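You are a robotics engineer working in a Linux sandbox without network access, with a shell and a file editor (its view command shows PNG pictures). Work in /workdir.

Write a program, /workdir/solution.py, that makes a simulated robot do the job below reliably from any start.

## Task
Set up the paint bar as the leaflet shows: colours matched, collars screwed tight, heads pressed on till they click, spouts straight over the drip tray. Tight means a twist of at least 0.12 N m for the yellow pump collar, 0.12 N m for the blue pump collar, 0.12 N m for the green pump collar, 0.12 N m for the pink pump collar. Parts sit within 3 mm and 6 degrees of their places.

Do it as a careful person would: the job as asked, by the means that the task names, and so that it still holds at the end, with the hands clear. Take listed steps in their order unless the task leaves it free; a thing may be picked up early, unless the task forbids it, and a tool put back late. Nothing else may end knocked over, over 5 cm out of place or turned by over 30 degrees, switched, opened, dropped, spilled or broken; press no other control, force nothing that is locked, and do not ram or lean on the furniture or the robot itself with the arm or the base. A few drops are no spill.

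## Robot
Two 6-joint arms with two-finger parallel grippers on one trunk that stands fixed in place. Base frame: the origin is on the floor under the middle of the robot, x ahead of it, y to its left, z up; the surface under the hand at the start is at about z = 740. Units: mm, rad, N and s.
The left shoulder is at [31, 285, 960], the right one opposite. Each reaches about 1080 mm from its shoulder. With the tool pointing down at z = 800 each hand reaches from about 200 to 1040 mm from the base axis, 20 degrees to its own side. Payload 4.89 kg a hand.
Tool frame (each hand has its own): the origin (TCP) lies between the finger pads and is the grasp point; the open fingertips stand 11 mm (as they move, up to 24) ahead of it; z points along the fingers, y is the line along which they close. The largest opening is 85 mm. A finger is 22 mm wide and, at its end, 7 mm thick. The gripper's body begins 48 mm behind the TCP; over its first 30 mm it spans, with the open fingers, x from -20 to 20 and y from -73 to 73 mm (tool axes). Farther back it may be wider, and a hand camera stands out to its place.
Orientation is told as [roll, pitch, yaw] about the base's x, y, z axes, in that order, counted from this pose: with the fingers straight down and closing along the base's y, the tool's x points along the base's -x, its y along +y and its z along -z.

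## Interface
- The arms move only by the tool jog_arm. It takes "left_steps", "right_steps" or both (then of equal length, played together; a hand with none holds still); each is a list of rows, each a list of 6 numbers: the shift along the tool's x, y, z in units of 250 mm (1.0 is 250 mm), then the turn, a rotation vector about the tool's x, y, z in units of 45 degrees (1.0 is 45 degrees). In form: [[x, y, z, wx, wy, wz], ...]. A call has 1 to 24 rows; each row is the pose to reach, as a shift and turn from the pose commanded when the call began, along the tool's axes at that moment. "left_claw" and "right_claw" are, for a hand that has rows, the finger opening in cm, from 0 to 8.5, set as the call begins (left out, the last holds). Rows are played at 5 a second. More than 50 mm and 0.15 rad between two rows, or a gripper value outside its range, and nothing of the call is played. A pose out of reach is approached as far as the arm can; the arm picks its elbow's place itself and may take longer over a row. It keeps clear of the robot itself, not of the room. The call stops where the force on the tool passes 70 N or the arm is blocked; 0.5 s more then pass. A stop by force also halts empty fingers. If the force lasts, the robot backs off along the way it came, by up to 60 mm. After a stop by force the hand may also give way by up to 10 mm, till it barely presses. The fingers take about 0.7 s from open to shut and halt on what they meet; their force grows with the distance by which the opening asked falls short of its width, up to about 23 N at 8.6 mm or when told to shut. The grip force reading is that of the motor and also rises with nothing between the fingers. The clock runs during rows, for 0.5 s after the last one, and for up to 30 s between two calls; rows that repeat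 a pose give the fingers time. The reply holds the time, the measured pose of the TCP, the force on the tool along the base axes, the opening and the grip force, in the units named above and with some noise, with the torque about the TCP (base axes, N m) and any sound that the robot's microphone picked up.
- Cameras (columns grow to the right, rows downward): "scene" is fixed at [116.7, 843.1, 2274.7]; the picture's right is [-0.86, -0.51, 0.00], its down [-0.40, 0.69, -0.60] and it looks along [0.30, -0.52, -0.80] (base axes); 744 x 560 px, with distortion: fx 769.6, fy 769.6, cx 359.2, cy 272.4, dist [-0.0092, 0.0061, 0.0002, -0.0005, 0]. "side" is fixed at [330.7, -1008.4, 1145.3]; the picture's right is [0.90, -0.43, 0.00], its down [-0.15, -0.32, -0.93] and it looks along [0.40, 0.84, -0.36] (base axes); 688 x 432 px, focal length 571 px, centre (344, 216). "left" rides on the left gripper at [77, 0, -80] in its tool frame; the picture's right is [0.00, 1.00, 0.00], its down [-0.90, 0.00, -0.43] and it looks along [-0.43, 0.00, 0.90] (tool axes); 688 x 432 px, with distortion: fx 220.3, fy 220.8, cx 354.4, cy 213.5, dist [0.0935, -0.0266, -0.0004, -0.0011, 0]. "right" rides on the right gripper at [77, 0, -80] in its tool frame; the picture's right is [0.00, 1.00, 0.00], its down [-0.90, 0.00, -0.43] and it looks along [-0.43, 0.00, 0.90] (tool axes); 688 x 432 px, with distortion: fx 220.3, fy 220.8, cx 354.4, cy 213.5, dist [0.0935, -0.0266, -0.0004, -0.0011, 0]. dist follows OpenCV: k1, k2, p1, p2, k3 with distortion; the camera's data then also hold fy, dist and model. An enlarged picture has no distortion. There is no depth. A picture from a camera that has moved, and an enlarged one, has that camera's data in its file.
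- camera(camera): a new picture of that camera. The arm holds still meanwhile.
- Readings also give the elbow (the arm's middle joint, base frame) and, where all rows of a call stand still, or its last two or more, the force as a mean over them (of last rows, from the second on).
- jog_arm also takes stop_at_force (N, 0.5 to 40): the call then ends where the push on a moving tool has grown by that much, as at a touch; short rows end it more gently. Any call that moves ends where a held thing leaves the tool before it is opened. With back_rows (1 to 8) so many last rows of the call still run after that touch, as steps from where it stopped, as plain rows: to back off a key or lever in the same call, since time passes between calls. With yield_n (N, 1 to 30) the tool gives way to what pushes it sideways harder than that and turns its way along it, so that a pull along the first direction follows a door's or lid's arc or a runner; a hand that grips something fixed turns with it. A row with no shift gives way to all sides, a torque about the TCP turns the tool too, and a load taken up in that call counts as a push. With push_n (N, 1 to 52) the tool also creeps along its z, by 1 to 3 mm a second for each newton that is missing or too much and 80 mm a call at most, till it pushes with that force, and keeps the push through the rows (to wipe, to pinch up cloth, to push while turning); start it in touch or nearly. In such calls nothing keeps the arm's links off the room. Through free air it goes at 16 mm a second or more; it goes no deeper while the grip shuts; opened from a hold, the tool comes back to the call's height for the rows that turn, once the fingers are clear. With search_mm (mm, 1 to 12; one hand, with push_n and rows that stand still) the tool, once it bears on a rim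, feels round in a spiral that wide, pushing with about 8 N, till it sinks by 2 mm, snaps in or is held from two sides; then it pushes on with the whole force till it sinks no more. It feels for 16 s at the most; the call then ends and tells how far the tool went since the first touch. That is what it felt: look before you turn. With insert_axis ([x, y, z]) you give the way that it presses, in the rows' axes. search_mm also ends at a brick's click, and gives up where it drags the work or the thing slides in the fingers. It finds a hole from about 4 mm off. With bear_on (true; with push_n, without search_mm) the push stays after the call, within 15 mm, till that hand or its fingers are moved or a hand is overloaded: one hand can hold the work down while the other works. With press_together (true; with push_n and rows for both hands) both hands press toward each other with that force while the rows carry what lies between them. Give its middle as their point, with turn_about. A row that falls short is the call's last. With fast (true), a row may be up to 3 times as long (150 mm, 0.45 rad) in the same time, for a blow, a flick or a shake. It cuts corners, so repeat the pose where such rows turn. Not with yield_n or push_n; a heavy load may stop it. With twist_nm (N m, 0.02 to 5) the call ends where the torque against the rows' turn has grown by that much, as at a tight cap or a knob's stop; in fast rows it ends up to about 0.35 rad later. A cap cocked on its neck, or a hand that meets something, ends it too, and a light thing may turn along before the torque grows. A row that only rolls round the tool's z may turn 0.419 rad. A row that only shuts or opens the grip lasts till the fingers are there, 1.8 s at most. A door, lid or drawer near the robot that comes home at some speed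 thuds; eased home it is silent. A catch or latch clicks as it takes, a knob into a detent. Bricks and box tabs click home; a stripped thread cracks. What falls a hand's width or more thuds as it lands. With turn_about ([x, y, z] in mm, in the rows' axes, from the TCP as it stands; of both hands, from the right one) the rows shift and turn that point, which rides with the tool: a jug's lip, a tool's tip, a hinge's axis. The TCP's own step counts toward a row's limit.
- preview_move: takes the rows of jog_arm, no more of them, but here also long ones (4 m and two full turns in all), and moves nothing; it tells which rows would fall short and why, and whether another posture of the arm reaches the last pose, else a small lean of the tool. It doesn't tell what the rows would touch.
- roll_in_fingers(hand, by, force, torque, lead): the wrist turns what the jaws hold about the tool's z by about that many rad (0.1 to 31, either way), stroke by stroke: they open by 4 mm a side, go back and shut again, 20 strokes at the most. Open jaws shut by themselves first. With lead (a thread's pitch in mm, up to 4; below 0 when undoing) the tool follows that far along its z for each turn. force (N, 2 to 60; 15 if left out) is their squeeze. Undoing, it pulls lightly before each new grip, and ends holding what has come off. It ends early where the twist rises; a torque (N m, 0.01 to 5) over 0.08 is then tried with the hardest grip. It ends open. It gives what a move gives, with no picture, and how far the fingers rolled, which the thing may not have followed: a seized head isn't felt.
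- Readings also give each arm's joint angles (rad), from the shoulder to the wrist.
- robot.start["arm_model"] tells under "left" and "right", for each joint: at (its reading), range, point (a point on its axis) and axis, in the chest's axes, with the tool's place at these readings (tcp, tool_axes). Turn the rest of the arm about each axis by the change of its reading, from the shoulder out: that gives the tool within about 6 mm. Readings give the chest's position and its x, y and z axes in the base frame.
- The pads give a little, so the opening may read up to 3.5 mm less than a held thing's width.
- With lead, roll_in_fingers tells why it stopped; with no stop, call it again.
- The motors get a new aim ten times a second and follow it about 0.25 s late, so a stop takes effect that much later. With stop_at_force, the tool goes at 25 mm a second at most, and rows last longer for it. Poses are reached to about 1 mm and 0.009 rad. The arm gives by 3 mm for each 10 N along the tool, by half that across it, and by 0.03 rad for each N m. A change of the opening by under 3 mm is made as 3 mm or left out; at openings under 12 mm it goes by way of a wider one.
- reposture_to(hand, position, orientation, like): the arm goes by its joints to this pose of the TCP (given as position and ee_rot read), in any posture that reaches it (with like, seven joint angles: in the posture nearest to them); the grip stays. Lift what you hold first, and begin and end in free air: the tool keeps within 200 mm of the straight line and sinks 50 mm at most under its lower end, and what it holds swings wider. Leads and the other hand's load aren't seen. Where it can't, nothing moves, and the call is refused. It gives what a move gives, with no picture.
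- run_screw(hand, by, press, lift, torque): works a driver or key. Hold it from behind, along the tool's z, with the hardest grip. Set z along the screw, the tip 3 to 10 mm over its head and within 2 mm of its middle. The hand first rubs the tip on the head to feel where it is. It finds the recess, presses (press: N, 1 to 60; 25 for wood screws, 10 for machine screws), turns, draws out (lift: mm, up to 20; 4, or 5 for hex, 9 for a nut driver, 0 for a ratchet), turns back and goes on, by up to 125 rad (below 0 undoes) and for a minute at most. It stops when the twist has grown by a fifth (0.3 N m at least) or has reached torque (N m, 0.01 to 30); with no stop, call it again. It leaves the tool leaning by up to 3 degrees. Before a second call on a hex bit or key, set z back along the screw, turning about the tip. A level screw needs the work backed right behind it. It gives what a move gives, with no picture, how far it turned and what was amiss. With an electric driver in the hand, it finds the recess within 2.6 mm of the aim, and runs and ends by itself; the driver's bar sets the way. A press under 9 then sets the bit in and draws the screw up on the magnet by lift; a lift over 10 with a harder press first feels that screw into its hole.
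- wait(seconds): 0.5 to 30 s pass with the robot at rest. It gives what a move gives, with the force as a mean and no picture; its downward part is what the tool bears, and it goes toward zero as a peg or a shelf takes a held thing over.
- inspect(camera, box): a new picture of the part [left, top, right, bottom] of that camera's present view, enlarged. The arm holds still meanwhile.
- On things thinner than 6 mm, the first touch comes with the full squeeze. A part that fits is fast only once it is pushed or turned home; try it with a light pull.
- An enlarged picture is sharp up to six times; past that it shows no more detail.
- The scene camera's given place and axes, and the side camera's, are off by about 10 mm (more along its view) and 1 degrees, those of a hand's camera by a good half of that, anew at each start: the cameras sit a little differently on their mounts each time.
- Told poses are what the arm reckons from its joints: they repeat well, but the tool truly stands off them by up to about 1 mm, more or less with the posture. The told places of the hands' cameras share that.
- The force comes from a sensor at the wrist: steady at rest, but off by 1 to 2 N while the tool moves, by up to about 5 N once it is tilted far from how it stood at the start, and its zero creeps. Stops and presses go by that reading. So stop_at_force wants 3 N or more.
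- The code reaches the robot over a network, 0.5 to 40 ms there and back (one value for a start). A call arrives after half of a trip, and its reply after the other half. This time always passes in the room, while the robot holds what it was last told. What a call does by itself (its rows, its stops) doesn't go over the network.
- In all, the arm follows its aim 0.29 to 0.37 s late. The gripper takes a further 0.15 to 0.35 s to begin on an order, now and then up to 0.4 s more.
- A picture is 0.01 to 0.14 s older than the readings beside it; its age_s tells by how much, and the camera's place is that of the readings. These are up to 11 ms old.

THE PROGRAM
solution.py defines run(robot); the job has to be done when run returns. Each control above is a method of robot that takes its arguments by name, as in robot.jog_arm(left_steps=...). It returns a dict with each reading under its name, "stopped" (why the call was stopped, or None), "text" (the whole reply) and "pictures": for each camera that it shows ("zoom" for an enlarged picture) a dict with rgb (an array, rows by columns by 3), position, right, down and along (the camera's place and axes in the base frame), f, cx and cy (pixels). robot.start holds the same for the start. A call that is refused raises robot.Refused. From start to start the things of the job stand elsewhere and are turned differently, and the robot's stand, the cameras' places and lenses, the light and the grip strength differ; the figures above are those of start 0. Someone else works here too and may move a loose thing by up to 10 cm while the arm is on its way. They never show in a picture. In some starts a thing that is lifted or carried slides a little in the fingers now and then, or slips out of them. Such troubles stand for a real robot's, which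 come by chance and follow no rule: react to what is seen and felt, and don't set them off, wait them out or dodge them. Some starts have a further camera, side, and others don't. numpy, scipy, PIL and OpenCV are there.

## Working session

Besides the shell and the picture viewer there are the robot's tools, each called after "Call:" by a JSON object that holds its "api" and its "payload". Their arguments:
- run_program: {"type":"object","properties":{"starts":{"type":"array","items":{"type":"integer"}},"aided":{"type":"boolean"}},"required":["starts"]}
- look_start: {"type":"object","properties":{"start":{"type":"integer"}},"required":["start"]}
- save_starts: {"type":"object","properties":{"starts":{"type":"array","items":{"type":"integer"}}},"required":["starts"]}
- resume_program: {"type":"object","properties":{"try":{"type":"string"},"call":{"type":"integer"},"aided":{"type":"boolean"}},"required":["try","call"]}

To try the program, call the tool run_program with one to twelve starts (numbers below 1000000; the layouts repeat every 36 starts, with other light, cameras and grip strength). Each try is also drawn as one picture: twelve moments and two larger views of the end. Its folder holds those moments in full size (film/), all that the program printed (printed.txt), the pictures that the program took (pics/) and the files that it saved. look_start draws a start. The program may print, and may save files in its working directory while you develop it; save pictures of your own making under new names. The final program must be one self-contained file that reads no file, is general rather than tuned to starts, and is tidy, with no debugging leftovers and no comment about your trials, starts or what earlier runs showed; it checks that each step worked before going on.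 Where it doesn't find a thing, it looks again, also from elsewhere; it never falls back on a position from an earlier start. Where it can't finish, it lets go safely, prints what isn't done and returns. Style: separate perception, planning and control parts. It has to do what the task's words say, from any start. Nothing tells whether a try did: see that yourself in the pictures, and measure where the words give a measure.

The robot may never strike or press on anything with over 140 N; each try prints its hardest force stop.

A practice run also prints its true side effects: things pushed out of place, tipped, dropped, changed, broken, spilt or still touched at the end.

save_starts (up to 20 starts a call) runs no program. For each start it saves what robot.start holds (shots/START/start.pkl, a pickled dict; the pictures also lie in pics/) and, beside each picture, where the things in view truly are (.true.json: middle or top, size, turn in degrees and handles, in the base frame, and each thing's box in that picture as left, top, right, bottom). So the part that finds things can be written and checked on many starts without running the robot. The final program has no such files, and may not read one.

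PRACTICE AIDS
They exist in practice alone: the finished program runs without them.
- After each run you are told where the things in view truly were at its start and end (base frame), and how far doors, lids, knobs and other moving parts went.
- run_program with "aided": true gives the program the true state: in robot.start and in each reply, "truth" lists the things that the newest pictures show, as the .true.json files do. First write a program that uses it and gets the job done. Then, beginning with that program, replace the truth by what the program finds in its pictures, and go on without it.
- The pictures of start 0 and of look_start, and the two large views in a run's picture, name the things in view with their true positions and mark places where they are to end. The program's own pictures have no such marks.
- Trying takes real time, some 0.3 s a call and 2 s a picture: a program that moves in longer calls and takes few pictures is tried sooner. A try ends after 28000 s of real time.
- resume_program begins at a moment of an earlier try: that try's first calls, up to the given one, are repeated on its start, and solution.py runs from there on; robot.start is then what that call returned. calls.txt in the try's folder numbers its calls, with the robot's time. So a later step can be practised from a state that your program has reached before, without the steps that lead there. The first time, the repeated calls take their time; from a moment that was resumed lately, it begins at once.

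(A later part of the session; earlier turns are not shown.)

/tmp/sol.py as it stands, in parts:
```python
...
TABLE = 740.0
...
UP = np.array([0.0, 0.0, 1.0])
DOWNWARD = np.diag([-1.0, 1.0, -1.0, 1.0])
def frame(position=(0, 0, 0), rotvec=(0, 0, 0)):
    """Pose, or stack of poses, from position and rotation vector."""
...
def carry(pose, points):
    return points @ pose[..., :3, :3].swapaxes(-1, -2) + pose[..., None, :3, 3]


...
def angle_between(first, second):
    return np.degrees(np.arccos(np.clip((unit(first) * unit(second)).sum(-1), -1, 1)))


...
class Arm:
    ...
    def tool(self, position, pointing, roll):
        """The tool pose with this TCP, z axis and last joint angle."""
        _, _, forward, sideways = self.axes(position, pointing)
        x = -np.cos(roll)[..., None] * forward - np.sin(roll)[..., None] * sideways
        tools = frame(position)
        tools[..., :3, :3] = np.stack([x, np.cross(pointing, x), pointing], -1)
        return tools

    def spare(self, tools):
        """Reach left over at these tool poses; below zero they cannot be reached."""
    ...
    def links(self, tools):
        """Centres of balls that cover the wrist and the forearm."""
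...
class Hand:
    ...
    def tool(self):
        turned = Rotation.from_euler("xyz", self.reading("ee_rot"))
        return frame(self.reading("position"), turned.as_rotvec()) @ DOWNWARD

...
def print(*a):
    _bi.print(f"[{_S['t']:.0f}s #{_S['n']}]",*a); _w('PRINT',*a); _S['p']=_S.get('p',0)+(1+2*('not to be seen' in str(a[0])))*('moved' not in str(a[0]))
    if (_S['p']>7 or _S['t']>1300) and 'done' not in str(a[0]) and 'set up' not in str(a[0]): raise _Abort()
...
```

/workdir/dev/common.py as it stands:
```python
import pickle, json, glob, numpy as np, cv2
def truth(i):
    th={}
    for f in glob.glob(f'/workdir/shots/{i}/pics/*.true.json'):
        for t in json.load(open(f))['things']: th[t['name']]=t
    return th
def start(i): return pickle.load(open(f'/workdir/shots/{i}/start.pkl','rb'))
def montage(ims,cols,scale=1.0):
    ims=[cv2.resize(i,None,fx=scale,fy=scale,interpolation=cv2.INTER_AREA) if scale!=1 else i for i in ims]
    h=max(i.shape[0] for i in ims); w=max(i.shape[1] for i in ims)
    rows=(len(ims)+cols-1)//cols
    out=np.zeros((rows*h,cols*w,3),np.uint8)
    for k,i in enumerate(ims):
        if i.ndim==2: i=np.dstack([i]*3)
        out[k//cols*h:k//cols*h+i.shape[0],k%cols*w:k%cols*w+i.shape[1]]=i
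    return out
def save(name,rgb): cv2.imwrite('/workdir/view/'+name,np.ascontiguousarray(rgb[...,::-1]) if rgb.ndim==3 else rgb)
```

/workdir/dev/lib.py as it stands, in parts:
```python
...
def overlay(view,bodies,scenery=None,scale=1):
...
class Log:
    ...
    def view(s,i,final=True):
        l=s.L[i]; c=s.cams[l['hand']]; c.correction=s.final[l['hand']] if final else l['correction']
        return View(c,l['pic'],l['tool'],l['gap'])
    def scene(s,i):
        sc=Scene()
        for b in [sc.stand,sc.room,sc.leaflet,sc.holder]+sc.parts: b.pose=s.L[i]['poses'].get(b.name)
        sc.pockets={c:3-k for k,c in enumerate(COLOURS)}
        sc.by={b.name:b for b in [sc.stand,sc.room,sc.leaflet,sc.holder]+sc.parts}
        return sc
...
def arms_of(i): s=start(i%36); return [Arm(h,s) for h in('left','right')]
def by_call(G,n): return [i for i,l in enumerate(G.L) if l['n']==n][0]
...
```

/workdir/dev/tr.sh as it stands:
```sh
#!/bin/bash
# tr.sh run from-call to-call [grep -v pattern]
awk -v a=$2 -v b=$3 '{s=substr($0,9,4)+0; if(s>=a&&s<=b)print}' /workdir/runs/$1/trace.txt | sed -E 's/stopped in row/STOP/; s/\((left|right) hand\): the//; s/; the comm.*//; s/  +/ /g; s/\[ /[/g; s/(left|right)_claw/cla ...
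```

```bash
cd /workdir && dev/tr.sh 018_start4 222 240 'view' | cut -c1-175; echo; dev/tr.sh 018_start29 432 439 'view' | cut -c1-175
```

```text
 435.7 #222 confirm blue pump 0.91 q=0.91 [665.1 4.3 756.1]/[94.4 48.9 -94.2] est-true [-0.5 -0.3 -0.8] true [680.0, 25.0, 757.0] yaw 145.0 tilt 90
 435.7 #222 confirm tray 0.74 q=0.74 [801.4 273.3 739.8]/[-0. 0. 88.3] est-true [-0.6 -4.7 -0.2] true [802.0, 278.0, 750.0] yaw -3.0 tilt 0
 435.7 #222 PRINT something has moved at the blue pump
 435.7 #222 seat blue pump <right w33/41 c13.7 place-lean 35 exit [0. 0. 49.] goal [840.8 98.8 849.5]>
 435.7 #222 pick blue pump <right w33/41 c13.7 place-lean 35 exit [0. 0. 49.] goal [840.8 98.8 849.5]>
 437.1 #223 > r 2 {claw: 4.1} [630.5, -45.1, 799.0] [0. 55.3 -125.1] F [1.9, -0.8, 1.0] Tz 0.28 gap 41.2 
 437.1 #224 confirm blue pump 0.93 q=0.93 [665.3 4.7 755.9]/[94.4 49. -94.2] est-true [-0.3 0.1 -1.1] true [680.0, 25.0, 757.0] yaw 145.0 tilt 90
 438.1 #225 > r 1 [640.0, -32.1, 786.5] [-0.1 55.3 -125.1] F [1.4, 0.0, 2.4] Tz 0.21 gap 41.2 
 440.5 #226 > r 9 {saf: 6} [658.8, -4.6, 764.0] [0. 55.3 -125.1] F [1.8, -0.3, 1.7] Tz 0.26 gap 41.2 
 441.8 #227 > r 1 {claw: 0.0} [658.8, -4.6, 764.1] [0.1 54.8 -125. ] F [0.7, -0.6, 2.3] Tz 0.19 gap 32.8 
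 443.4 #228 > r 5 [658.6, -4.3, 812.5] [0.1 54.8 -125. ] F [1.2, 0.3, 1.3] Tz 0.15 gap 32.8 
 448.1 #229 > r 20 [829.4, 97.6, 991.9] [3.1 -34.7 -19.3] F [-0.1, -0.6, 0.4] Tz 0.06 gap 32.8 
 449.3 #230 > r 3 [832.7, 100.6, 957.9] [0.3 -34.8 -15.4] F [0.3, -0.2, 1.0] Tz 0.03 gap 32.8 
 449.3 #230 insert blue pump
 449.3 #230 line_up blue pump
 449.3 #231 in_hand blue pump q=0.91 [-0.5 -0.1 6.4]/[0.4 -23.7 -0.1] d [-6.1 -0.2 5.1] est-true [0.7 -0.4 -0.2] true [857.0, 94.0, 923.0] yaw -69.0 tilt 24
 449.3 #231 confirm stand 0.82 q=0.82 [808.8 59.7 739.5]/[0. 0.1 -0.1] est-true [-0.1 -0.3 -0.5] true [809.0, 60.0, 758.0] yaw -90.0 tilt 0
 449.3 #231 PRINT the blue pump has turned too far in the fingers
 449.3 #231 recover blue pump
 449.3 #231 put_aside
 451.0 #232 > r 1 [832.9, 100.5, 959.0] [0.3 -34.8 -15.4] F [0.2, 0.0, 1.1] Tz 0.02 gap 32.8 
 451.0 #232 lay_down [665.3 4.7 755.9]/[94.4 49. -94.2]
 455.7 #233 > r 20 [605.4, -45.6, 968.6] [42.6 64.2 -85.3] F [2.2, -0.2, 2.1] Tz 0.31 gap 32.8 
 458.1 #234 > r 9 [562.8, -71.0, 852.4] [1.1 78.8 -124.4] F [1.4, 0.7, 2.1] Tz 0.21 gap 32.8 the right forearm leant on something, up to 146 N | hardest press of base, trunk o
 458.1 #234 PRINT the right hand was stopped on its way: STOP 9 arm was blocked (forearm on something outside)
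 458.1 #234 set_down
 459.2 #235 > r 2 {saf: 3.5} [563.3, -71.8, 853.7] [3.2 79. -122.5] F [2.2, -0.4, 2.0] Tz 0.37 gap 32.8 the right forearm leant on something, up to 74 N | hardest press of bas
 459.2 #235 let_go
 460.9 #236 > r 1 {claw: 4.1} [563.4, -71.8, 853.7] [3.5 79. -122.2] F [2.2, -0.6, 2.4] Tz 0.38 gap 41.5 the right forearm leant on something, up to 32 N | heard: thud | harde
 462.1 #237 > r 3 [529.6, -119.6, 864.2] [3.5 78.9 -122.3] F [3.7, 0.1, 2.9] Tz 0.49 gap 41.5 the right forearm leant on something, up to 27 N | hardest press of base, trunk o
 462.1 #237 look_for blue pump
 466.9 #238 > r 20 {claw: 8.5} [538.9, -70.1, 1041.8] [19. -13.5 -30.7] F [0.8, -0.1, 0.4] Tz 0.04 gap 85.3 hardest press of base, trunk or arm so far: 98 N | stops so far: 2
 468.6 #239 > r 5 {claw: 8.5} [541.1, -58.0, 1083.3] [0.1 -15. 0. ] F [0.5, -0.7, 0.7] Tz 0.04 gap 85.3 hardest press of base, trunk or arm so far: 98 N | stops so far: 2

 864.4 #432 > r 3 [801.6, 125.9, 941.8] [0.6 -30.2 -0.5] F [0.4, -0.5, -0.5] Tz 0.13 gap 36.0 
 864.4 #433 confirm stand 0.77 q=0.77 [808.9 9.1 739.8]/[0.1 0. 0.2] est-true [-0.1 -0.9 -0.2] true [809.0, 10.0, 758.0] yaw -90.0 tilt 0
 864.4 #433 confirm yellow head 0.62 q=0.58 [841.2 126.1 862.3]/[-0. 0.5 -166.2] est-true [0.4 -5.6 0.5] true [818.0, 126.0, 872.0] yaw -90.0 tilt 0
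 864.4 #433 seating yellow head True [0.6 0.8 0.3 13.6]
 864.4 #433 straighten yellow head
 864.4 #433 park
 868.8 #434 > r 17 {claw: 8.5} [471.7, -490.4, 1093.3] [0.1 -10. 0. ] F [0.0, -0.2, -0.3] Tz 0.05 gap 85.3 
 873.0 #435 > l 13 {claw: 4.2} [840.5, 125.8, 949.0] [0.4 0. 13.3] F [-0.5, 0.5, 0.1] Tz 0.0 gap 42.4 
 873.0 #436 confirm yellow head 0.46 q=0.46 [840.4 127.8 866. ]/[9.2 16.4 -161. ] est-true [-0.6 -7.3 0.6] true [818.0, 126.0, 872.0] yaw -90.0 tilt 0
 873.0 #436 locate yellow head True q=0.66 [839.9 124.8 864.4]/[-1. 0.2 -179.8] est-true [-1.5 -1.3 2.9] true [818.0, 126.0, 872.0] yaw -90.0 tilt 0
 873.0 #436 PRINT something has moved at the yellow head
 873.0 #436 inspect
 875.4 #437 > l 6 {claw: 8.5} [775.9, 8.7, 1109.1] [0.1 -14.8 0.2] F [-0.3, 0.3, -0.4] Tz -0.01 gap 85.3 
 875.4 #438 confirm stand 0.75 q=0.75 [808.7 8.4 740. ]/[0. -0. 0.] est-true [-0.3 -1.6 0. ] true [809.0, 10.0, 758.0] yaw -90.0 tilt 0
 875.4 #438 confirm yellow head 0.71 q=0.55 [839.8 124.3 864.6]/[-1. 0.1 -179.9] est-true [-1.6 -1.8 3.1] true [818.0, 126.0, 872.0] yaw -90.0 tilt 0
 875.4 #438 confirm blue head 0.68 q=0.56 [840.8 47.3 861.9]/[-0.5 -0.1 179.9] est-true [0.2 -0.7 0. ] true [817.0, 48.0, 872.0] yaw -90.0 tilt 0
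 875.4 #438 confirm green head 0.65 q=0.51 [840.6 -30.6 862.4]/[0.1 -0.1 179.5] est-true [0.1 -1.4 0.7] true [817.0, -29.0, 872.0] yaw -90.0 tilt 0
 875.4 #438 confirm pink head 0.74 q=0.53 [840.5 -108.9 862.7]/[-0.4 -0. -179.8] est-true [0.1 -1. 1. ] true [817.0, -108.0, 872.0] yaw -90.0 tilt 0
 875.4 #438 return_holder
 875.4 #438 park
 879.6 #439 > l 14 {claw: 8.5} [470.1, 490.0, 1089.8] [-0.2 -10.1 0. ] F [-0.2, -0.4, -0.2] Tz 0.02 gap 85.3 
 879.6 #439 PRINT The paint bar is set up.
```

```bash
cd /workdir && dev/tr.sh 018_start25 344 400 'view|confirm stand' | sed -E 's/Tz [-0-9.]+ //' | cut -c1-150
```

```text
 684.5 #344 > l 20 {claw: 8.5} [804.2, 227.7, 931.6] [-0.1 -0.1 9.8] F [0.4, -0.3, -0.9] gap 84.7 
 687.9 #345 > l 13 {claw: 8.5} [780.3, 278.5, 940.4] [0. -0.1 -82.3] F [0.8, 0.3, -0.2] gap 84.7 
 687.9 #346 confirm tray 0.79 q=0.79 [779. 303.7 740.1]/[-0. 0. 97.6] est-true [-13. -2.3 0.1] true [792.0, 306.0, 750.0] yaw 8.0 tilt 0
 687.9 #346 locate tray True q=0.94 [793.3 305.9 740.2]/[-0. 0. 97.7] est-true [1.3 -0.1 0.2] true [792.0, 306.0, 750.0] yaw 8.0 tilt 0
 687.9 #346 PRINT something has moved at the tray
 687.9 #346 seat tray <left w2/24 c4.0 place-lean 0 exit [0. 0. 49.] goal [773.5 109.3 748.7]>
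 687.9 #346 pick tray <left w2/24 c4.0 place-lean 0 exit [0. 0. 49.] goal [773.5 109.3 748.7]>
 689.4 #347 > l 2 {claw: 8.5} [796.3, 281.7, 939.7] [-0.1 -0.1 -82.3] F [0.4, 0.1, -0.3] gap 84.7 
 689.4 #348 confirm tray 0.94 q=0.94 [793.2 306.2 740.3]/[-0. 0. 97.8] est-true [1.2 0.2 0.3] true [792.0, 306.0, 750.0] yaw 8.0 tilt 0
 689.4 #348 locate tray False q=0.94 [793.2 306.2 740.3]/[-0. 0. 97.8] est-true [1.2 0.2 0.3] true [792.0, 306.0, 750.0] yaw 8.0 tilt 0
 693.0 #349 > l 13 {claw: 2.45} [790.1, 329.1, 833.3] [0. 0.2 7.6] F [0.5, 0.0, -0.7] gap 24.8 
 693.0 #350 confirm tray 0.88 q=0.88 [790.4 305.9 740.4]/[-0. 0. 97.9] est-true [-1.6 -0.1 0.4] true [792.0, 306.0, 750.0] yaw 8.0 tilt 0
 693.0 #350 locate tray False q=0.89 [790.4 305.9 740.4]/[-0. 0. 97.9] est-true [-1.6 -0.1 0.4] true [792.0, 306.0, 750.0] yaw 8.0 tilt 0
 694.3 #351 > l 1 [789.9, 328.2, 813.3] [0.1 0. 7.9] F [0.4, 0.5, -0.1] gap 24.8 
 696.8 #352 > l 9 {saf: 6} [790.0, 329.1, 773.2] [0.1 0. 7.9] F [0.1, 0.5, -0.1] gap 24.8 
 698.2 #353 > l 1 {claw: 0.0} [790.0, 329.2, 773.2] [0.1 0. 7.9] F [-0.1, 0.3, 0.8] gap 2.7 
 699.9 #354 > l 5 [790.3, 328.4, 822.1] [0.2 0. 7.9] F [0.4, 0.5, -2.0] gap 2.7 
 704.7 #355 > l 20 [750.5, 109.2, 879.4] [-0.2 0.1 89.8] F [0.7, 0.6, -0.8] gap 2.7 
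 705.8 #356 > l 2 [751.1, 109.3, 820.2] [0. 0.1 89.7] F [0.5, 0.8, -0.9] gap 2.7 
 705.8 #356 insert tray
 705.8 #356 line_up tray
 707.1 #358 > l 1 [751.0, 109.5, 820.0] [0.1 0.1 89.7] F [0.6, 0.9, -1.0] gap 2.7 
 709.2 #359 > l 6 {saf: 6} [750.1, 109.9, 795.5] [0. 0.1 89.7] F [1.9, 0.9, 0.9] gap 3.1 STOP 6 force
 709.2 #359 PRINT the tray met something on its way down
 709.2 #359 recover tray
 709.2 #359 put_aside
 710.1 #360 > l 1 [750.1, 110.0, 819.3] [0.1 0.1 89.7] F [0.2, 0.3, -1.9] gap 3.1 
 710.1 #360 lay_down [480. 180. 740.]/[0. 0. 90.]
 714.7 #361 > l 19 [480.0, 200.5, 823.5] [0.2 0.1 0.4] F [-0.1, 1.0, -1.4] gap 3.1 
 715.9 #363 > l 2 [479.5, 201.8, 792.6] [0.2 0.1 0.4] F [0.6, 0.8, -1.5] gap 3.1 
 715.9 #363 set_down
 717.6 #364 > l 7 {saf: 3.5} [479.8, 201.8, 779.6] [0.1 0.1 0.4] F [0.1, -0.1, -0.5] gap 2.7 STOP 6 force
 717.6 #364 let_go
 719.0 #365 > l 1 {claw: 1.05} [479.7, 201.8, 779.7] [0.1 0.1 0.4] F [0.5, -0.2, -0.7] gap 10.9 
 720.3 #366 > l 3 [479.4, 201.7, 839.2] [0.1 0.1 0.4] F [0.4, 0.2, -1.1] gap 10.9 
 720.3 #366 look_for tray
 722.0 #367 > l 5 {claw: 8.5} [446.4, 180.0, 986.6] [-0.2 -15. -0.1] F [0.8, 0.5, -0.4] gap 85.3 
 725.7 #369 > l 14 {claw: 8.5} [474.1, 212.2, 985.8] [0.2 -14.9 -80.3] F [-0.6, -0.6, -0.3] gap 85.3 
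 725.7 #370 locate tray True q=0.93 [479.6 180.4 739.7]/[-0.1 0.9 90.1] est-true [0.7 0.5 -0.3] true [479.0, 180.0, 750.0] yaw 0.0 tilt 0
 725.7 #370 seating tray False [301.8 -9. 0.8 89.8]
 725.7 #370 seat tray <left w2/24 c4.0 place-lean 0 exit [0. 0. 49.] goal [773. 109.6 748.5]>
 725.7 #370 pick tray <left w2/24 c4.0 place-lean 0 exit [0. 0. 49.] goal [773. 109.6 748.5]>
 727.9 #371 > l 4 {claw: 8.5} [479.2, 155.0, 940.1] [0.2 0.2 -89.8] F [0.4, 0.7, -0.1] gap 85.3 
 727.9 #372 confirm tray 0.94 q=0.94 [480.5 180.7 739.8]/[-0.1 0.9 90.2] est-true [1.6 0.8 -0.2] true [479.0, 180.0, 750.0] yaw 0.0 tilt 0
 727.9 #372 locate tray False q=0.94 [480.5 180.7 739.8]/[-0.1 0.9 90.2] est-true [1.6 0.8 -0.2] true [479.0, 180.0, 750.0] yaw 0.0 tilt 0
 731.6 #373 > l 13 {claw: 2.45} [481.9, 158.8, 832.8] [-0.7 0.5 0.2] F [0.9, 0.6, -0.1] gap 24.8 
 731.6 #374 confirm tray 0.90 q=0.90 [480.5 180.4 739.9]/[-0.1 0.9 90.1] est-true [1.6 0.5 -0.1] true [479.0, 180.0, 750.0] yaw 0.0 tilt 0
 731.6 #374 locate tray False q=0.92 [480.5 180.4 739.9]/[-0.1 0.9 90.1] est-true [1.6 0.5 -0.1] true [479.0, 180.0, 750.0] yaw 0.0 tilt 0
 732.8 #375 > l 1 [481.3, 158.9, 812.9] [-0.7 0.6 0.1] F [0.6, 0.3, 0.0] gap 24.8 
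 735.1 #376 > l 8 {saf: 6} [481.4, 158.8, 772.9] [-0.7 0.5 0.1] F [0.5, 0.4, 0.0] gap 24.8 
 736.6 #377 > l 1 {claw: 0.0} [481.3, 158.8, 772.9] [-0.6 0.6 0.1] F [0.3, 0.4, -0.1] gap 2.7 
 738.4 #378 > l 5 [481.1, 158.6, 822.3] [-0.7 0.5 0.1] F [0.6, 0.0, -1.9] gap 2.7 
 742.9 #379 > l 19 [750.5, 109.9, 820.4] [-0.1 0. -90.1] F [0.6, 0.7, -1.1] gap 2.7 
 742.9 #379 insert tray
 742.9 #379 line_up tray
 744.0 #381 > l 1 [751.5, 110.4, 819.3] [-0.1 0.1 -90.1] F [0.6, 0.8, -1.4] gap 2.7 
 746.0 #382 > l 6 {saf: 6} [750.9, 110.0, 793.2] [-0.1 0.4 -90.2] F [1.1, -0.2, 0.7] gap 2.7 
 747.0 #383 > l 5 {saf: 4.5} [750.8, 110.1, 792.8] [0. 0.2 -90.2] F [0.6, 0.5, 1.3] gap 2.7 STOP 3 force
 760.6 #384 > l 3 {push_n: 9, search_mm: 3.0} [749.1, 109.4, 788.2] [0.5 -1. -90.1] F [1.3, -1.6, 0.1] gap 3.1 the left tool went since the first touc
 761.7 #385 > l 2 [748.9, 109.2, 819.4] [0.4 -1. -90.2] F [0.6, 0.2, -2.0] gap 2.7 
 761.7 #385 line_up tray
 762.9 #387 > l 1 [751.0, 110.0, 820.3] [0.1 -0.1 -90.2] F [0.9, 0.0, -2.3] gap 2.7 
 764.8 #388 > l 6 {saf: 6} [750.8, 109.7, 793.0] [0.1 0.1 -90.1] F [0.9, 0.4, -1.1] gap 2.7 
 765.9 #389 > l 5 {saf: 4.5} [750.8, 109.7, 791.8] [0.1 0.2 -90.2] F [0.3, 0.7, -0.2] gap 2.7 STOP 3 force
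 776.6 #390 > l 3 {push_n: 9, search_mm: 4.5} [752.7, 109.5, 787.8] [-0.2 -1.9 -90.3] F [0.4, 0.6, -0.1] gap 3.1 the left tool went since the first to
 777.8 #391 > l 2 [753.0, 109.6, 820.2] [-0.2 -1.9 -90.4] F [0.4, 0.3, -2.3] gap 2.7 
 777.8 #391 line_up tray
 778.9 #393 > l 1 [751.7, 109.8, 819.6] [0.1 -0.1 -90.4] F [0.2, -0.3, -1.6] gap 2.7 
 780.8 #394 > l 6 {saf: 6} [751.9, 110.1, 792.9] [0.1 -0.1 -90.4] F [0.5, 0.7, -1.0] gap 2.7 
 782.0 #395 > l 5 {saf: 4.5} [751.9, 110.1, 791.3] [0.1 -0.2 -90.3] F [0.3, 0.3, 0.3] gap 2.7 STOP 3 force
 793.8 #396 > l 3 {push_n: 9, search_mm: 6.0} [750.1, 106.1, 787.3] [0.1 0.5 -90.5] F [1.4, 0.8, -0.4] gap 3.1 the left tool went since the first touc
 795.1 #397 > l 4 {saf: 9} [750.3, 106.1, 787.3] [0.2 0.5 -90.3] F [1.0, 0.8, -0.1] gap 3.1 STOP 4 force
 796.2 #398 > l 2 [750.2, 106.0, 819.9] [0.1 0.5 -90.8] F [0.8, 0.3, -1.7] gap 2.7 
 796.2 #398 PRINT the tray does not go in
 796.2 #398 recover tray
 796.2 #398 put_aside
 797.1 #399 > l 1 [750.3, 106.1, 819.9] [0.1 0.5 -90.8] F [0.6, 0.0, -1.9] gap 2.7 
 797.1 #399 lay_down [480. 180. 740.]/[0. 0. 60.]
 801.1 #400 > l 16 [469.1, 161.0, 824.0] [-0.1 0.1 -30.3] F [0.3, 0.4, -1.6] gap 2.7 
```

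```bash
cd /workdir && cat > /tmp/v.py <<'EOF'
exec(open('/workdir/dev/lib.py').read())
A=arms_of(4)[1]
t=frame((562.8,-71,852.4),Rotation.from_euler('xyz',[1.1,78.8,-124.4],degrees=True).as_rotvec())@DOWNWARD
print(A.links(t[None])[0][:,2]-TABLE-58, A.spare(t))
for run in sorted(glob.glob('/workdir/runs/01[3478]_*/log.pkl')):
    run=run.split('/')[-2]; L=pickle.load(open(f'/workdir/runs/{run}/log.pkl','rb'))
    for l in L:
        if l['load'] and l['load'][0]=='tray':
            t=[t for t in l['truth'] if 'tray' in t['name']][0]; P=l['tool']@l['load'][1]
            print(run,l['n'],'lean %.0f'%angle_between(l['tool'][:3,2],-UP),(carry(P,UP*10)[0]-t['centre']).round(1),'yaw %.1f'%((np.degrees(np.arctan2(P[1,1],P[0,1]))-t['yaw']+90)%180-90),'tilt',t['tilt'])
G=Log('018_start25'); ims=[]
for n in (357,380):
    i=by_call(G,n); v=G.view(i); sc=G.scene(i); b=sc.tray; b.pose=v.tool@G.L[i]['load'][1]
    ims.append(overlay(v,[b,sc.stand],sc.known))
save('x.png',montage(ims,2))
EOF
python /tmp/v.py; dev/tr.sh 018_start25 410 424 'view|confirm stand' | sed -E 's/Tz [-0-9.]+ //' | cut -c1-150
```

```text
[ 90.73 101.41  53.76   6.1    6.1    6.1   68.8  131.5  194.2  256.9  319.6 ] -100.0
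013_start25 330 lean 0 [ 0.9 -0.2  0.7] yaw -0.2 tilt 0
013_start31 443 lean 0 [ 0.7 -1.   0.6] yaw -0.1 tilt 0
013_start4 348 lean 0 [ 0.7 -0.1 -0.5] yaw -0.2 tilt 1
014_start14 341 lean 0 [ 0.5 -1.   0.2] yaw -0.0 tilt 0
014_start20 309 lean 0 [1.  0.4 0.7] yaw 0.2 tilt 1
014_start31 376 lean 0 [ 1.1 -0.4  0.2] yaw 0.3 tilt 0
017_start2 303 lean 0 [ 0.9 -1.   0.1] yaw -0.4 tilt 1
017_start21 348 lean 0 [ 0.8 -1.5 -0.4] yaw -0.3 tilt 0
017_start22 307 lean 1 [ 1.3  1.  -0.4] yaw 0.1 tilt 1
017_start22 313 lean 0 [ 1.7  1.4 -0.3] yaw -0.1 tilt 1
017_start22 320 lean 1 [ 1.   1.5 -0.6] yaw -0.1 tilt 1
017_start24 318 lean 30 [ 0.7  0.2 -0.3] yaw 0.0 tilt 0
017_start5 377 lean 0 [ 0.7  0.4 -0.6] yaw -0.4 tilt 1
017_start8 354 lean 0 [1.6 0.4 0.1] yaw 0.0 tilt 0
018_start16 349 lean 0 [ 1.4 -0.2  0.3] yaw 0.0 tilt 1
018_start25 357 lean 0 [1.6 1.2 7.2] yaw -0.3 tilt 2
018_start25 362 lean 0 [ 1.2 -1.9  8.5] yaw 0.4 tilt 4
018_start25 380 lean 0 [ 2.  -1.8  8.5] yaw -0.1 tilt 3
018_start25 386 lean 1 [ 1.6 -1.9  6.7] yaw -0.2 tilt 0
018_start25 392 lean 2 [ 1.4 -2.   6.3] yaw -0.4 tilt 1
018_start25 401 lean 0 [ 2.1 -0.4  6.1] yaw -0.3 tilt 1
018_start25 420 lean 0 [ 1.2  0.2 -0. ] yaw -0.1 tilt 0
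018_start27 339 lean 0 [ 2.1 -0.5  0.4] yaw -0.2 tilt 1
018_start29 354 lean 0 [0.1 0.2 0.1] yaw -0.2 tilt 1
018_start29 360 lean 0 [ 0.2  0.2 -0.1] yaw -0.1 tilt 1
018_start33 402 lean 0 [ 1.5 -0.6  0.2] yaw 0.1 tilt 0
018_start4 371 lean 0 [ 0.5 -1.2  0.7] yaw -0.4 tilt 1
 817.8 #410 > l 20 {claw: 8.5} [489.6, 202.6, 941.4] [-0.2 0.2 56.3] F [0.6, 1.0, -0.9] gap 84.7 
 818.8 #411 > l 1 {claw: 8.5} [490.7, 203.1, 939.7] [-0.2 0.2 59.7] F [1.0, 0.8, -0.2] gap 84.7 
 818.8 #412 confirm tray 0.94 q=0.94 [477.5 180.6 739.7]/[-0. -0. 59.8] est-true [-0.5 -0.4 -0.3] true [478.0, 181.0, 750.0] yaw -30.0 tilt 0
 818.8 #412 locate tray False q=0.94 [477.5 180.6 739.7]/[-0. -0. 59.8] est-true [-0.5 -0.4 -0.3] true [478.0, 181.0, 750.0] yaw -30.0 tilt 0
 822.6 #413 > l 14 {claw: 2.45} [465.9, 161.3, 832.6] [-0.1 0. -30. ] F [0.6, 0.5, -0.3] gap 24.5 
 822.6 #414 confirm tray 0.90 q=0.90 [478.1 181.1 739.9]/[-0. -0. 59.5] est-true [0.1 0.1 -0.1] true [478.0, 181.0, 750.0] yaw -30.0 tilt 0
 822.6 #414 locate tray False q=0.91 [478.1 181.1 739.9]/[-0. -0. 59.5] est-true [0.1 0.1 -0.1] true [478.0, 181.0, 750.0] yaw -30.0 tilt 0
 823.8 #415 > l 1 [466.1, 161.4, 812.9] [0.1 -0.1 -30.3] F [0.7, 0.4, -0.9] gap 24.5 
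 826.3 #416 > l 9 {saf: 6} [466.4, 161.1, 772.8] [0.2 -0.1 -30.2] F [0.7, 0.5, -0.5] gap 24.5 
 827.9 #417 > l 1 {claw: 0.0} [466.4, 161.1, 772.8] [0.2 -0.1 -30.2] F [0.2, 0.7, -0.6] gap 2.7 
 829.6 #418 > l 5 [466.3, 161.1, 821.3] [0.1 -0.1 -30.2] F [0.9, 0.5, -2.3] gap 2.7 
 833.5 #419 > l 16 [751.7, 110.0, 820.1] [-0.1 -0.1 -90.1] F [0.6, 0.5, -1.3] gap 2.7 
 833.5 #419 insert tray
 833.5 #419 line_up tray
 834.6 #421 > l 1 [751.6, 110.1, 819.9] [-0.2 0. -90.1] F [0.6, 0.9, -1.0] gap 2.7 
 836.6 #422 > l 6 {saf: 6} [751.3, 110.0, 792.7] [-0.2 0. -90.1] F [0.7, 0.9, -1.6] gap 2.7 
 838.4 #423 > l 5 {saf: 4.5} [751.2, 110.2, 781.9] [-0.1 -0.1 -90.1] F [0.2, 1.1, 0.8] gap 2.7 STOP 5 force
 838.4 #423 let_go
 839.8 #424 > l 1 {claw: 1.05} [751.1, 110.3, 781.9] [-0.1 -0.1 -90.1] F [0.5, 0.6, -0.3] gap 10.9 
```

View /workdir/view/x.png

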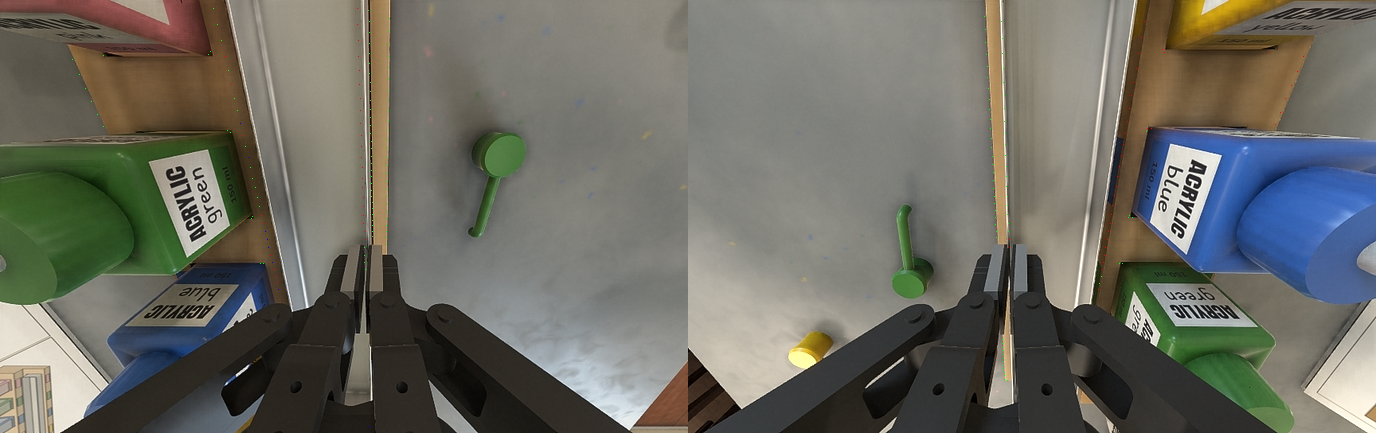

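```bash
cd /workdir && wc -l src/*.py && cat src/10_models.py
```

```text
   259 src/10_models.py
   637 src/20_perception.py
   513 src/30_planning.py
   110 src/40_control.py
   573 src/50_job.py
  2092 total
"""Sets up the paint bar: bottles, pump collars, drip tray and pump heads, in the leaflet's order.

Parts of this file: shapes, perception, planning, control, and the job that uses them.
Lengths are in mm. A pose is a 4 x 4 matrix, in the base frame unless something else is said.
"""
from collections import namedtuple
from functools import lru_cache, partial
from itertools import product

import cv2
import numpy as np
from numpy.linalg import inv, norm
from scipy.ndimage import gaussian_filter1d
from scipy.optimize import linear_sum_assignment
from scipy.spatial.transform import Rotation

TABLE = 740.0
COLOURS = ("yellow", "blue", "green", "pink")


class Trouble(Exception):
    """A step did not go as it should."""


# ======================================================================================
# Shapes: poses, convex pieces, and the things and the gripper built from them
# ======================================================================================

EYE = np.eye(4)
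UP = np.array([0.0, 0.0, 1.0])
DOWNWARD = np.diag([-1.0, 1.0, -1.0, 1.0])


def frame(position=(0, 0, 0), rotvec=(0, 0, 0)):
    """Pose, or stack of poses, from position and rotation vector."""
    position, rotvec = np.broadcast_arrays(np.asarray(position, float), np.asarray(rotvec, float))
    pose = np.tile(EYE, position.shape[:-1] + (1, 1))
    turned = Rotation.from_rotvec(rotvec.reshape(-1, 3).copy()).as_matrix()
    pose[..., :3, :3] = turned.reshape(position.shape + (3,))
    pose[..., :3, 3] = position
    return pose


def shift(x=0.0, y=0.0, z=0.0):
    return frame(np.stack(np.broadcast_arrays(x, y, z), -1))


def turn(axis, degrees):
    return frame(rotvec=np.radians(degrees)[..., None] * np.eye(3)["xyz".index(axis)])


def twist_of(pose):
    """Position and rotation vector of a pose, as six numbers."""
    return np.r_[pose[:3, 3], Rotation.from_matrix(pose[:3, :3]).as_rotvec()]


def carry(pose, points):
    return points @ pose[..., :3, :3].swapaxes(-1, -2) + pose[..., None, :3, 3]


def unit(vectors):
    return vectors / np.maximum(norm(vectors, axis=-1, keepdims=True), 1e-9)


def angle_between(first, second):
    return np.degrees(np.arccos(np.clip((unit(first) * unit(second)).sum(-1), -1, 1)))


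def along(start, end):
    """Pose at start whose z axis points at end and whose x axis stays nearest to x."""
    direction = unit(np.subtract(end, start, dtype=float))
    axis = np.cross(UP, direction) if abs(direction[2]) < 0.9999 else np.array([1.0, 0, 0])
    return frame(start, unit(axis) * np.radians(angle_between(UP, direction)))


def outline(half_x, half_y, radius, z, x=0.0, y=0.0):
    """Points round a level rectangle with rounded corners."""
    arc = np.linspace(0, np.pi / 2, 13 if radius else 1)
    quarters = [np.c_[x + sx * (half_x - radius) + radius * np.cos(arc + k * np.pi / 2),
                      y + sy * (half_y - radius) + radius * np.sin(arc + k * np.pi / 2),
                      np.full(len(arc), z)]
                for k, (sx, sy) in enumerate(((1, 1), (-1, 1), (-1, -1), (1, -1)))]
    return np.concatenate(quarters)


def lathe(*profile):
    return np.concatenate([outline(radius, radius, radius, z) for radius, z in profile])


def block(xs, ys, zs):
    return np.array(list(product(xs, ys, zs)), float)


FACETS = np.array([(np.cos(a), np.sin(a), 0) for a in np.arange(16) * np.pi / 8]
                  + [(0, 0, 1), (0, 0, -1)])


class Piece:
    """Convex solid: its corners, the planes that bound it and points spread over its skin."""

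    def __init__(self, corners, look=None, place=EYE, spacing=5.0):
        reach = (corners @ FACETS.T).max(0)
        normals = FACETS @ place[:3, :3].T
        self.look = look
        self.corners = carry(place, corners)
        self.planes = np.c_[normals, -reach - normals @ place[:3, 3]]
        low, high = corners.min(0), corners.max(0)
        grid = block(*[np.linspace(a, b, int(np.ceil((b - a) / spacing)) + 1)
                       for a, b in zip(low, high)])
        grid = grid[((grid == low) | (grid == high)).any(1)]
        axis = np.c_[np.tile((low + high)[:2] / 2, (len(grid), 1)), grid[:, 2]]
        excess = ((grid - axis) @ FACETS[:16].T / (reach[:16] - axis @ FACETS[:16].T)).max(1)
        self.skin = carry(place, axis + (grid - axis) / np.maximum(excess, 1)[:, None])


def bar(start, end, half_x, half_y, radius=0.0, look=None, spacing=5.0):
    length = norm(np.subtract(end, start))
    corners = np.r_[outline(half_x, half_y, radius, 0), outline(half_x, half_y, radius, length)]
    return Piece(corners, look, along(start, end), spacing)


class Shape:
    """Solid pieces, with the outlines and level rims that show in a picture; rims at z = 0 face down."""

    def __init__(self, solids, outlines=None, rims=()):
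        self.solids = solids
        self.outlines = solids if outlines is None else outlines
        self.rims = rims
        self.planes = np.array([piece.planes for piece in solids])
        self.skin = np.concatenate([piece.skin for piece in solids])
        self.low, self.high = self.skin.min(0), self.skin.max(0)
        self.box = block(*zip(self.low, self.high))


POCKET_X, POCKET_YS, POCKET_FLOOR = 32.0, (-117.0, -39.0, 39.0, 117.0), 8.0
RECESS_X, RECESS_FLOOR = -36.1, 8.7
COLLAR_SEAT, THREAD_START, THREAD_LEAD = 95.0, 102.0, 3.0
HEAD_SEAT, HEAD_HEIGHT, STEM_TOP = 18.5, 20.5, 30.0

STAND = Shape(
    [Piece(block(xs, ys, zs), spacing=20) for xs, ys, zs in (
        ((-70, 70), (-165, 165), (0, POCKET_FLOOR)),
        ((-70, -60.2), (-165, 165), (0, 16)), ((-12, -2), (-165, 165), (0, 16)),
        ((-70, -2), (-165, -143.3), (0, 16)), ((-70, -2), (143.3, 165), (0, 16)),
        ((-2, 8.4), (-165, 165), (0, 36)), ((55.6, 70), (-165, 165), (0, 36)),
        *(((-2, 70), (max(y - 15.4, -165), min(y + 15.4, 165)), (0, 36)) for y in range(-156, 157, 78)))],
    outlines=[Piece(block((-2, 70), (-165, 165), (0, 36)), "wood"),
              Piece(block((-70, -2), (-165, 165), (0, 16)), "wood")],
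    rims=[outline(23.6, 23.6, 0, 36, POCKET_X, y) for y in POCKET_YS]
    + [outline(24.1, 143.3, 0, 16, RECESS_X)])
LABELS = [[block((59, 70), (y - 18, y + 18), (36,)), block((-2,), (y - 18, y + 18), (18, 34)),
           block((-70,), (y - 18, y + 18), (1, 15))] for y in POCKET_YS]
HOLDER = Shape(
    [Piece(block((-36, 36), (-125, 125), (0, 8)), "dark", spacing=12),
     Piece(block((-24, 24), (-125, 125), (72, 80)), "dark", spacing=12),
     Piece(block((-24, 24), (-122, -113.5), (8, 72)), "dark", spacing=12),
     Piece(block((-24, 24), (113.5, 122), (8, 72)), "dark", spacing=12)])
LEAFLET_FACE = bar((-95, 0, 1), (29, 0, 264), 2, 210, look="white", spacing=30)
LEAFLET = Shape([LEAFLET_FACE, Piece(block((-20, 97), (-190, 190), (0, 150)), spacing=60)],
                [LEAFLET_FACE])
BOTTLE = Shape(
    [Piece(np.concatenate([outline(19 + 4 * np.cos(a), 19 + 4 * np.cos(a), 4 * np.cos(a), z)
                           for a in (0, 0.5, 1.0, 1.5)
                           for z in (4 - 4 * np.sin(a), 80 + 4 * np.sin(a))]), "paint", spacing=8),
     Piece(lathe((12, 84), (12, 97.5), (10.9, 99)))],
    rims=[lathe((7.8, 99))])
PUMP = Shape(
    [Piece(lathe((16.5, -10), (16.5, 8.8), (15.3, 10)), "paint"),
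     Piece(lathe((2, -80), (2.8, -79.2), (2.8, -18)), spacing=4),
     Piece(lathe((4.5, 10), (4.5, 29), (3.5, STEM_TOP))),
     Piece(lathe((3.3, -18), (6.5, -15), (6.5, -10)))],
    rims=[lathe((15.8, 10)), lathe((4.5, 10))])
HEAD = Shape(
    [Piece(lathe((12, 0), (12.7, 16), (12.7, 18), (11.5, HEAD_HEIGHT)), "paint"),
     bar((11, 0, 15), (56, 0, 14), 3.4, 3.4, 3.4, "paint"),
     bar((56, 0, 4.6), (54, 0, 15), 3.1, 3.1, 3.1, "paint")],
    rims=[lathe((11.5, HEAD_HEIGHT)), lathe((12, 0)), lathe((4.7, 0))])
TRAY = Shape(
    [Piece(block(xs, ys, zs), spacing=10) for xs, ys, zs in (
        ((-23, -21), (-140, 140), (0, 20)), ((21, 23), (-140, 140), (0, 20)),
        ((-21, 21), (-142, -140), (0, 20)), ((-21, 21), (140, 142), (0, 20)),
        ((-21, 21), (-140, 140), (0, 2)))],
    outlines=[], rims=[outline(22, 141.4, 4, 20)])
# The wall behind the leaflet and what stands on the neighbouring tables, seen from the stand.
ROOM = Shape([Piece(block(xs, ys, (0, top)), spacing=2000) for xs, ys, top in (
    ((420, 600), (-900, 900), 1500), ((-200, 420), (740, 900), 280), ((-200, 420), (-900, -760), 280))], [])
SHAPES = {"stand": STAND, "holder": HOLDER, "leaflet": LEAFLET, "bottle": BOTTLE,
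          "pump": PUMP, "head": HEAD, "tray": TRAY, "room": ROOM}


def tip_ahead(gap):
    """How far the fingertips stand ahead of the TCP at this opening."""
    return np.sqrt(57.15 ** 2 - (gap / 2 - 5) ** 2) - 32.5


@lru_cache(maxsize=None)
def gripper(gap):
    """The gripper in its tool frame; its outlines are the pieces that its own camera sees."""
    half, tip, seen = gap / 2, tip_ahead(gap), []
    for s in (1, -1):
        knuckle = (0, s * (54 + gap * 0.11), -80 - gap * 0.1)
        seen += [Piece(block((-11, 11), (s * half, s * (half + 7)), (tip - 37.5, tip))),
                 Piece(block((-9, 9), (s * (half + 7), s * (half + 14)), (tip - 44, tip - 6)), spacing=7),
                 bar((0, s * (half + 4), tip - 47), (0, s * (half + 31), tip - 50), 13.5, 8, spacing=10),
                 bar((0, s * (half + 24), tip - 48), knuckle, 13.5, 8, spacing=12),
                 bar((0, s * (half + 7), tip - 42), (0, s * 13, -75), 19.5, 6, spacing=13)]
    seen.append(Piece(block((-18, 18), (-30, 30), (-85, -60)), spacing=30))
    unseen = [Piece(block((-20, 20), (-24, 24), (-80, -48)), spacing=14),
              Piece(lathe((39, -80), (39, -150)), spacing=16),
              Piece(block((60, 100), (-16, 16), (-112, -72)), spacing=11),
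              Piece(block((38, 60), (-8, 8), (-122, -95)), spacing=16),
              Piece(block((-52, -28), (-16, 16), (-118, -80)), spacing=13)]
    return Shape(seen + unseen, seen)


class Body:
    """A thing of the room, with the pose at which it was last seen or put."""

    def __init__(self, kind, colour=None, pose=None):
        self.kind, self.colour, self.shape = kind, colour, SHAPES[kind]
        self.name = f"{colour} {kind}" if colour else kind
        self.pose = pose
        self.tried_grasps = []

    @property
    def pose(self):
        return self._pose

    @pose.setter
    def pose(self, pose):
        self._pose = pose
        if pose is not None:
            box = carry(pose, self.shape.box).astype(np.float32)
            self.low, self.high = box.min(0), box.max(0)
            self.planes = (self.shape.planes @ inv(pose)).astype(np.float32)

    def look_of(self, piece):
        """The look of one of its pieces, or of its rims if none is given."""
        if piece is None:
            return "shiny" if self.kind == "tray" else None
        return self.colour if piece.look == "paint" else piece.look

    def at(self, pose):
        return Body(self.kind, self.colour, pose)


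def distances(points, bodies, cap):
    """For each set in a stack of point sets, the least distance to the bodies, up to cap."""
    flat = np.ascontiguousarray(points.reshape(-1, 3).T, np.float32)
    least = np.full(flat.shape[1], cap, np.float32)
    low, high = flat.min(1) - cap, flat.max(1) + cap
    for body in bodies:
        if (body.low > high).any() or (body.high < low).any():
            continue
        near = np.flatnonzero(((flat > body.low[:, None] - cap) & (flat < body.high[:, None] + cap)).all(0))
        if len(near):
            gaps = body.planes[..., :3] @ flat[:, near] + body.planes[..., 3:]
            least[near] = np.minimum(least[near], gaps.max(1).min(0))
    return least.reshape(len(points), -1).min(1)
```

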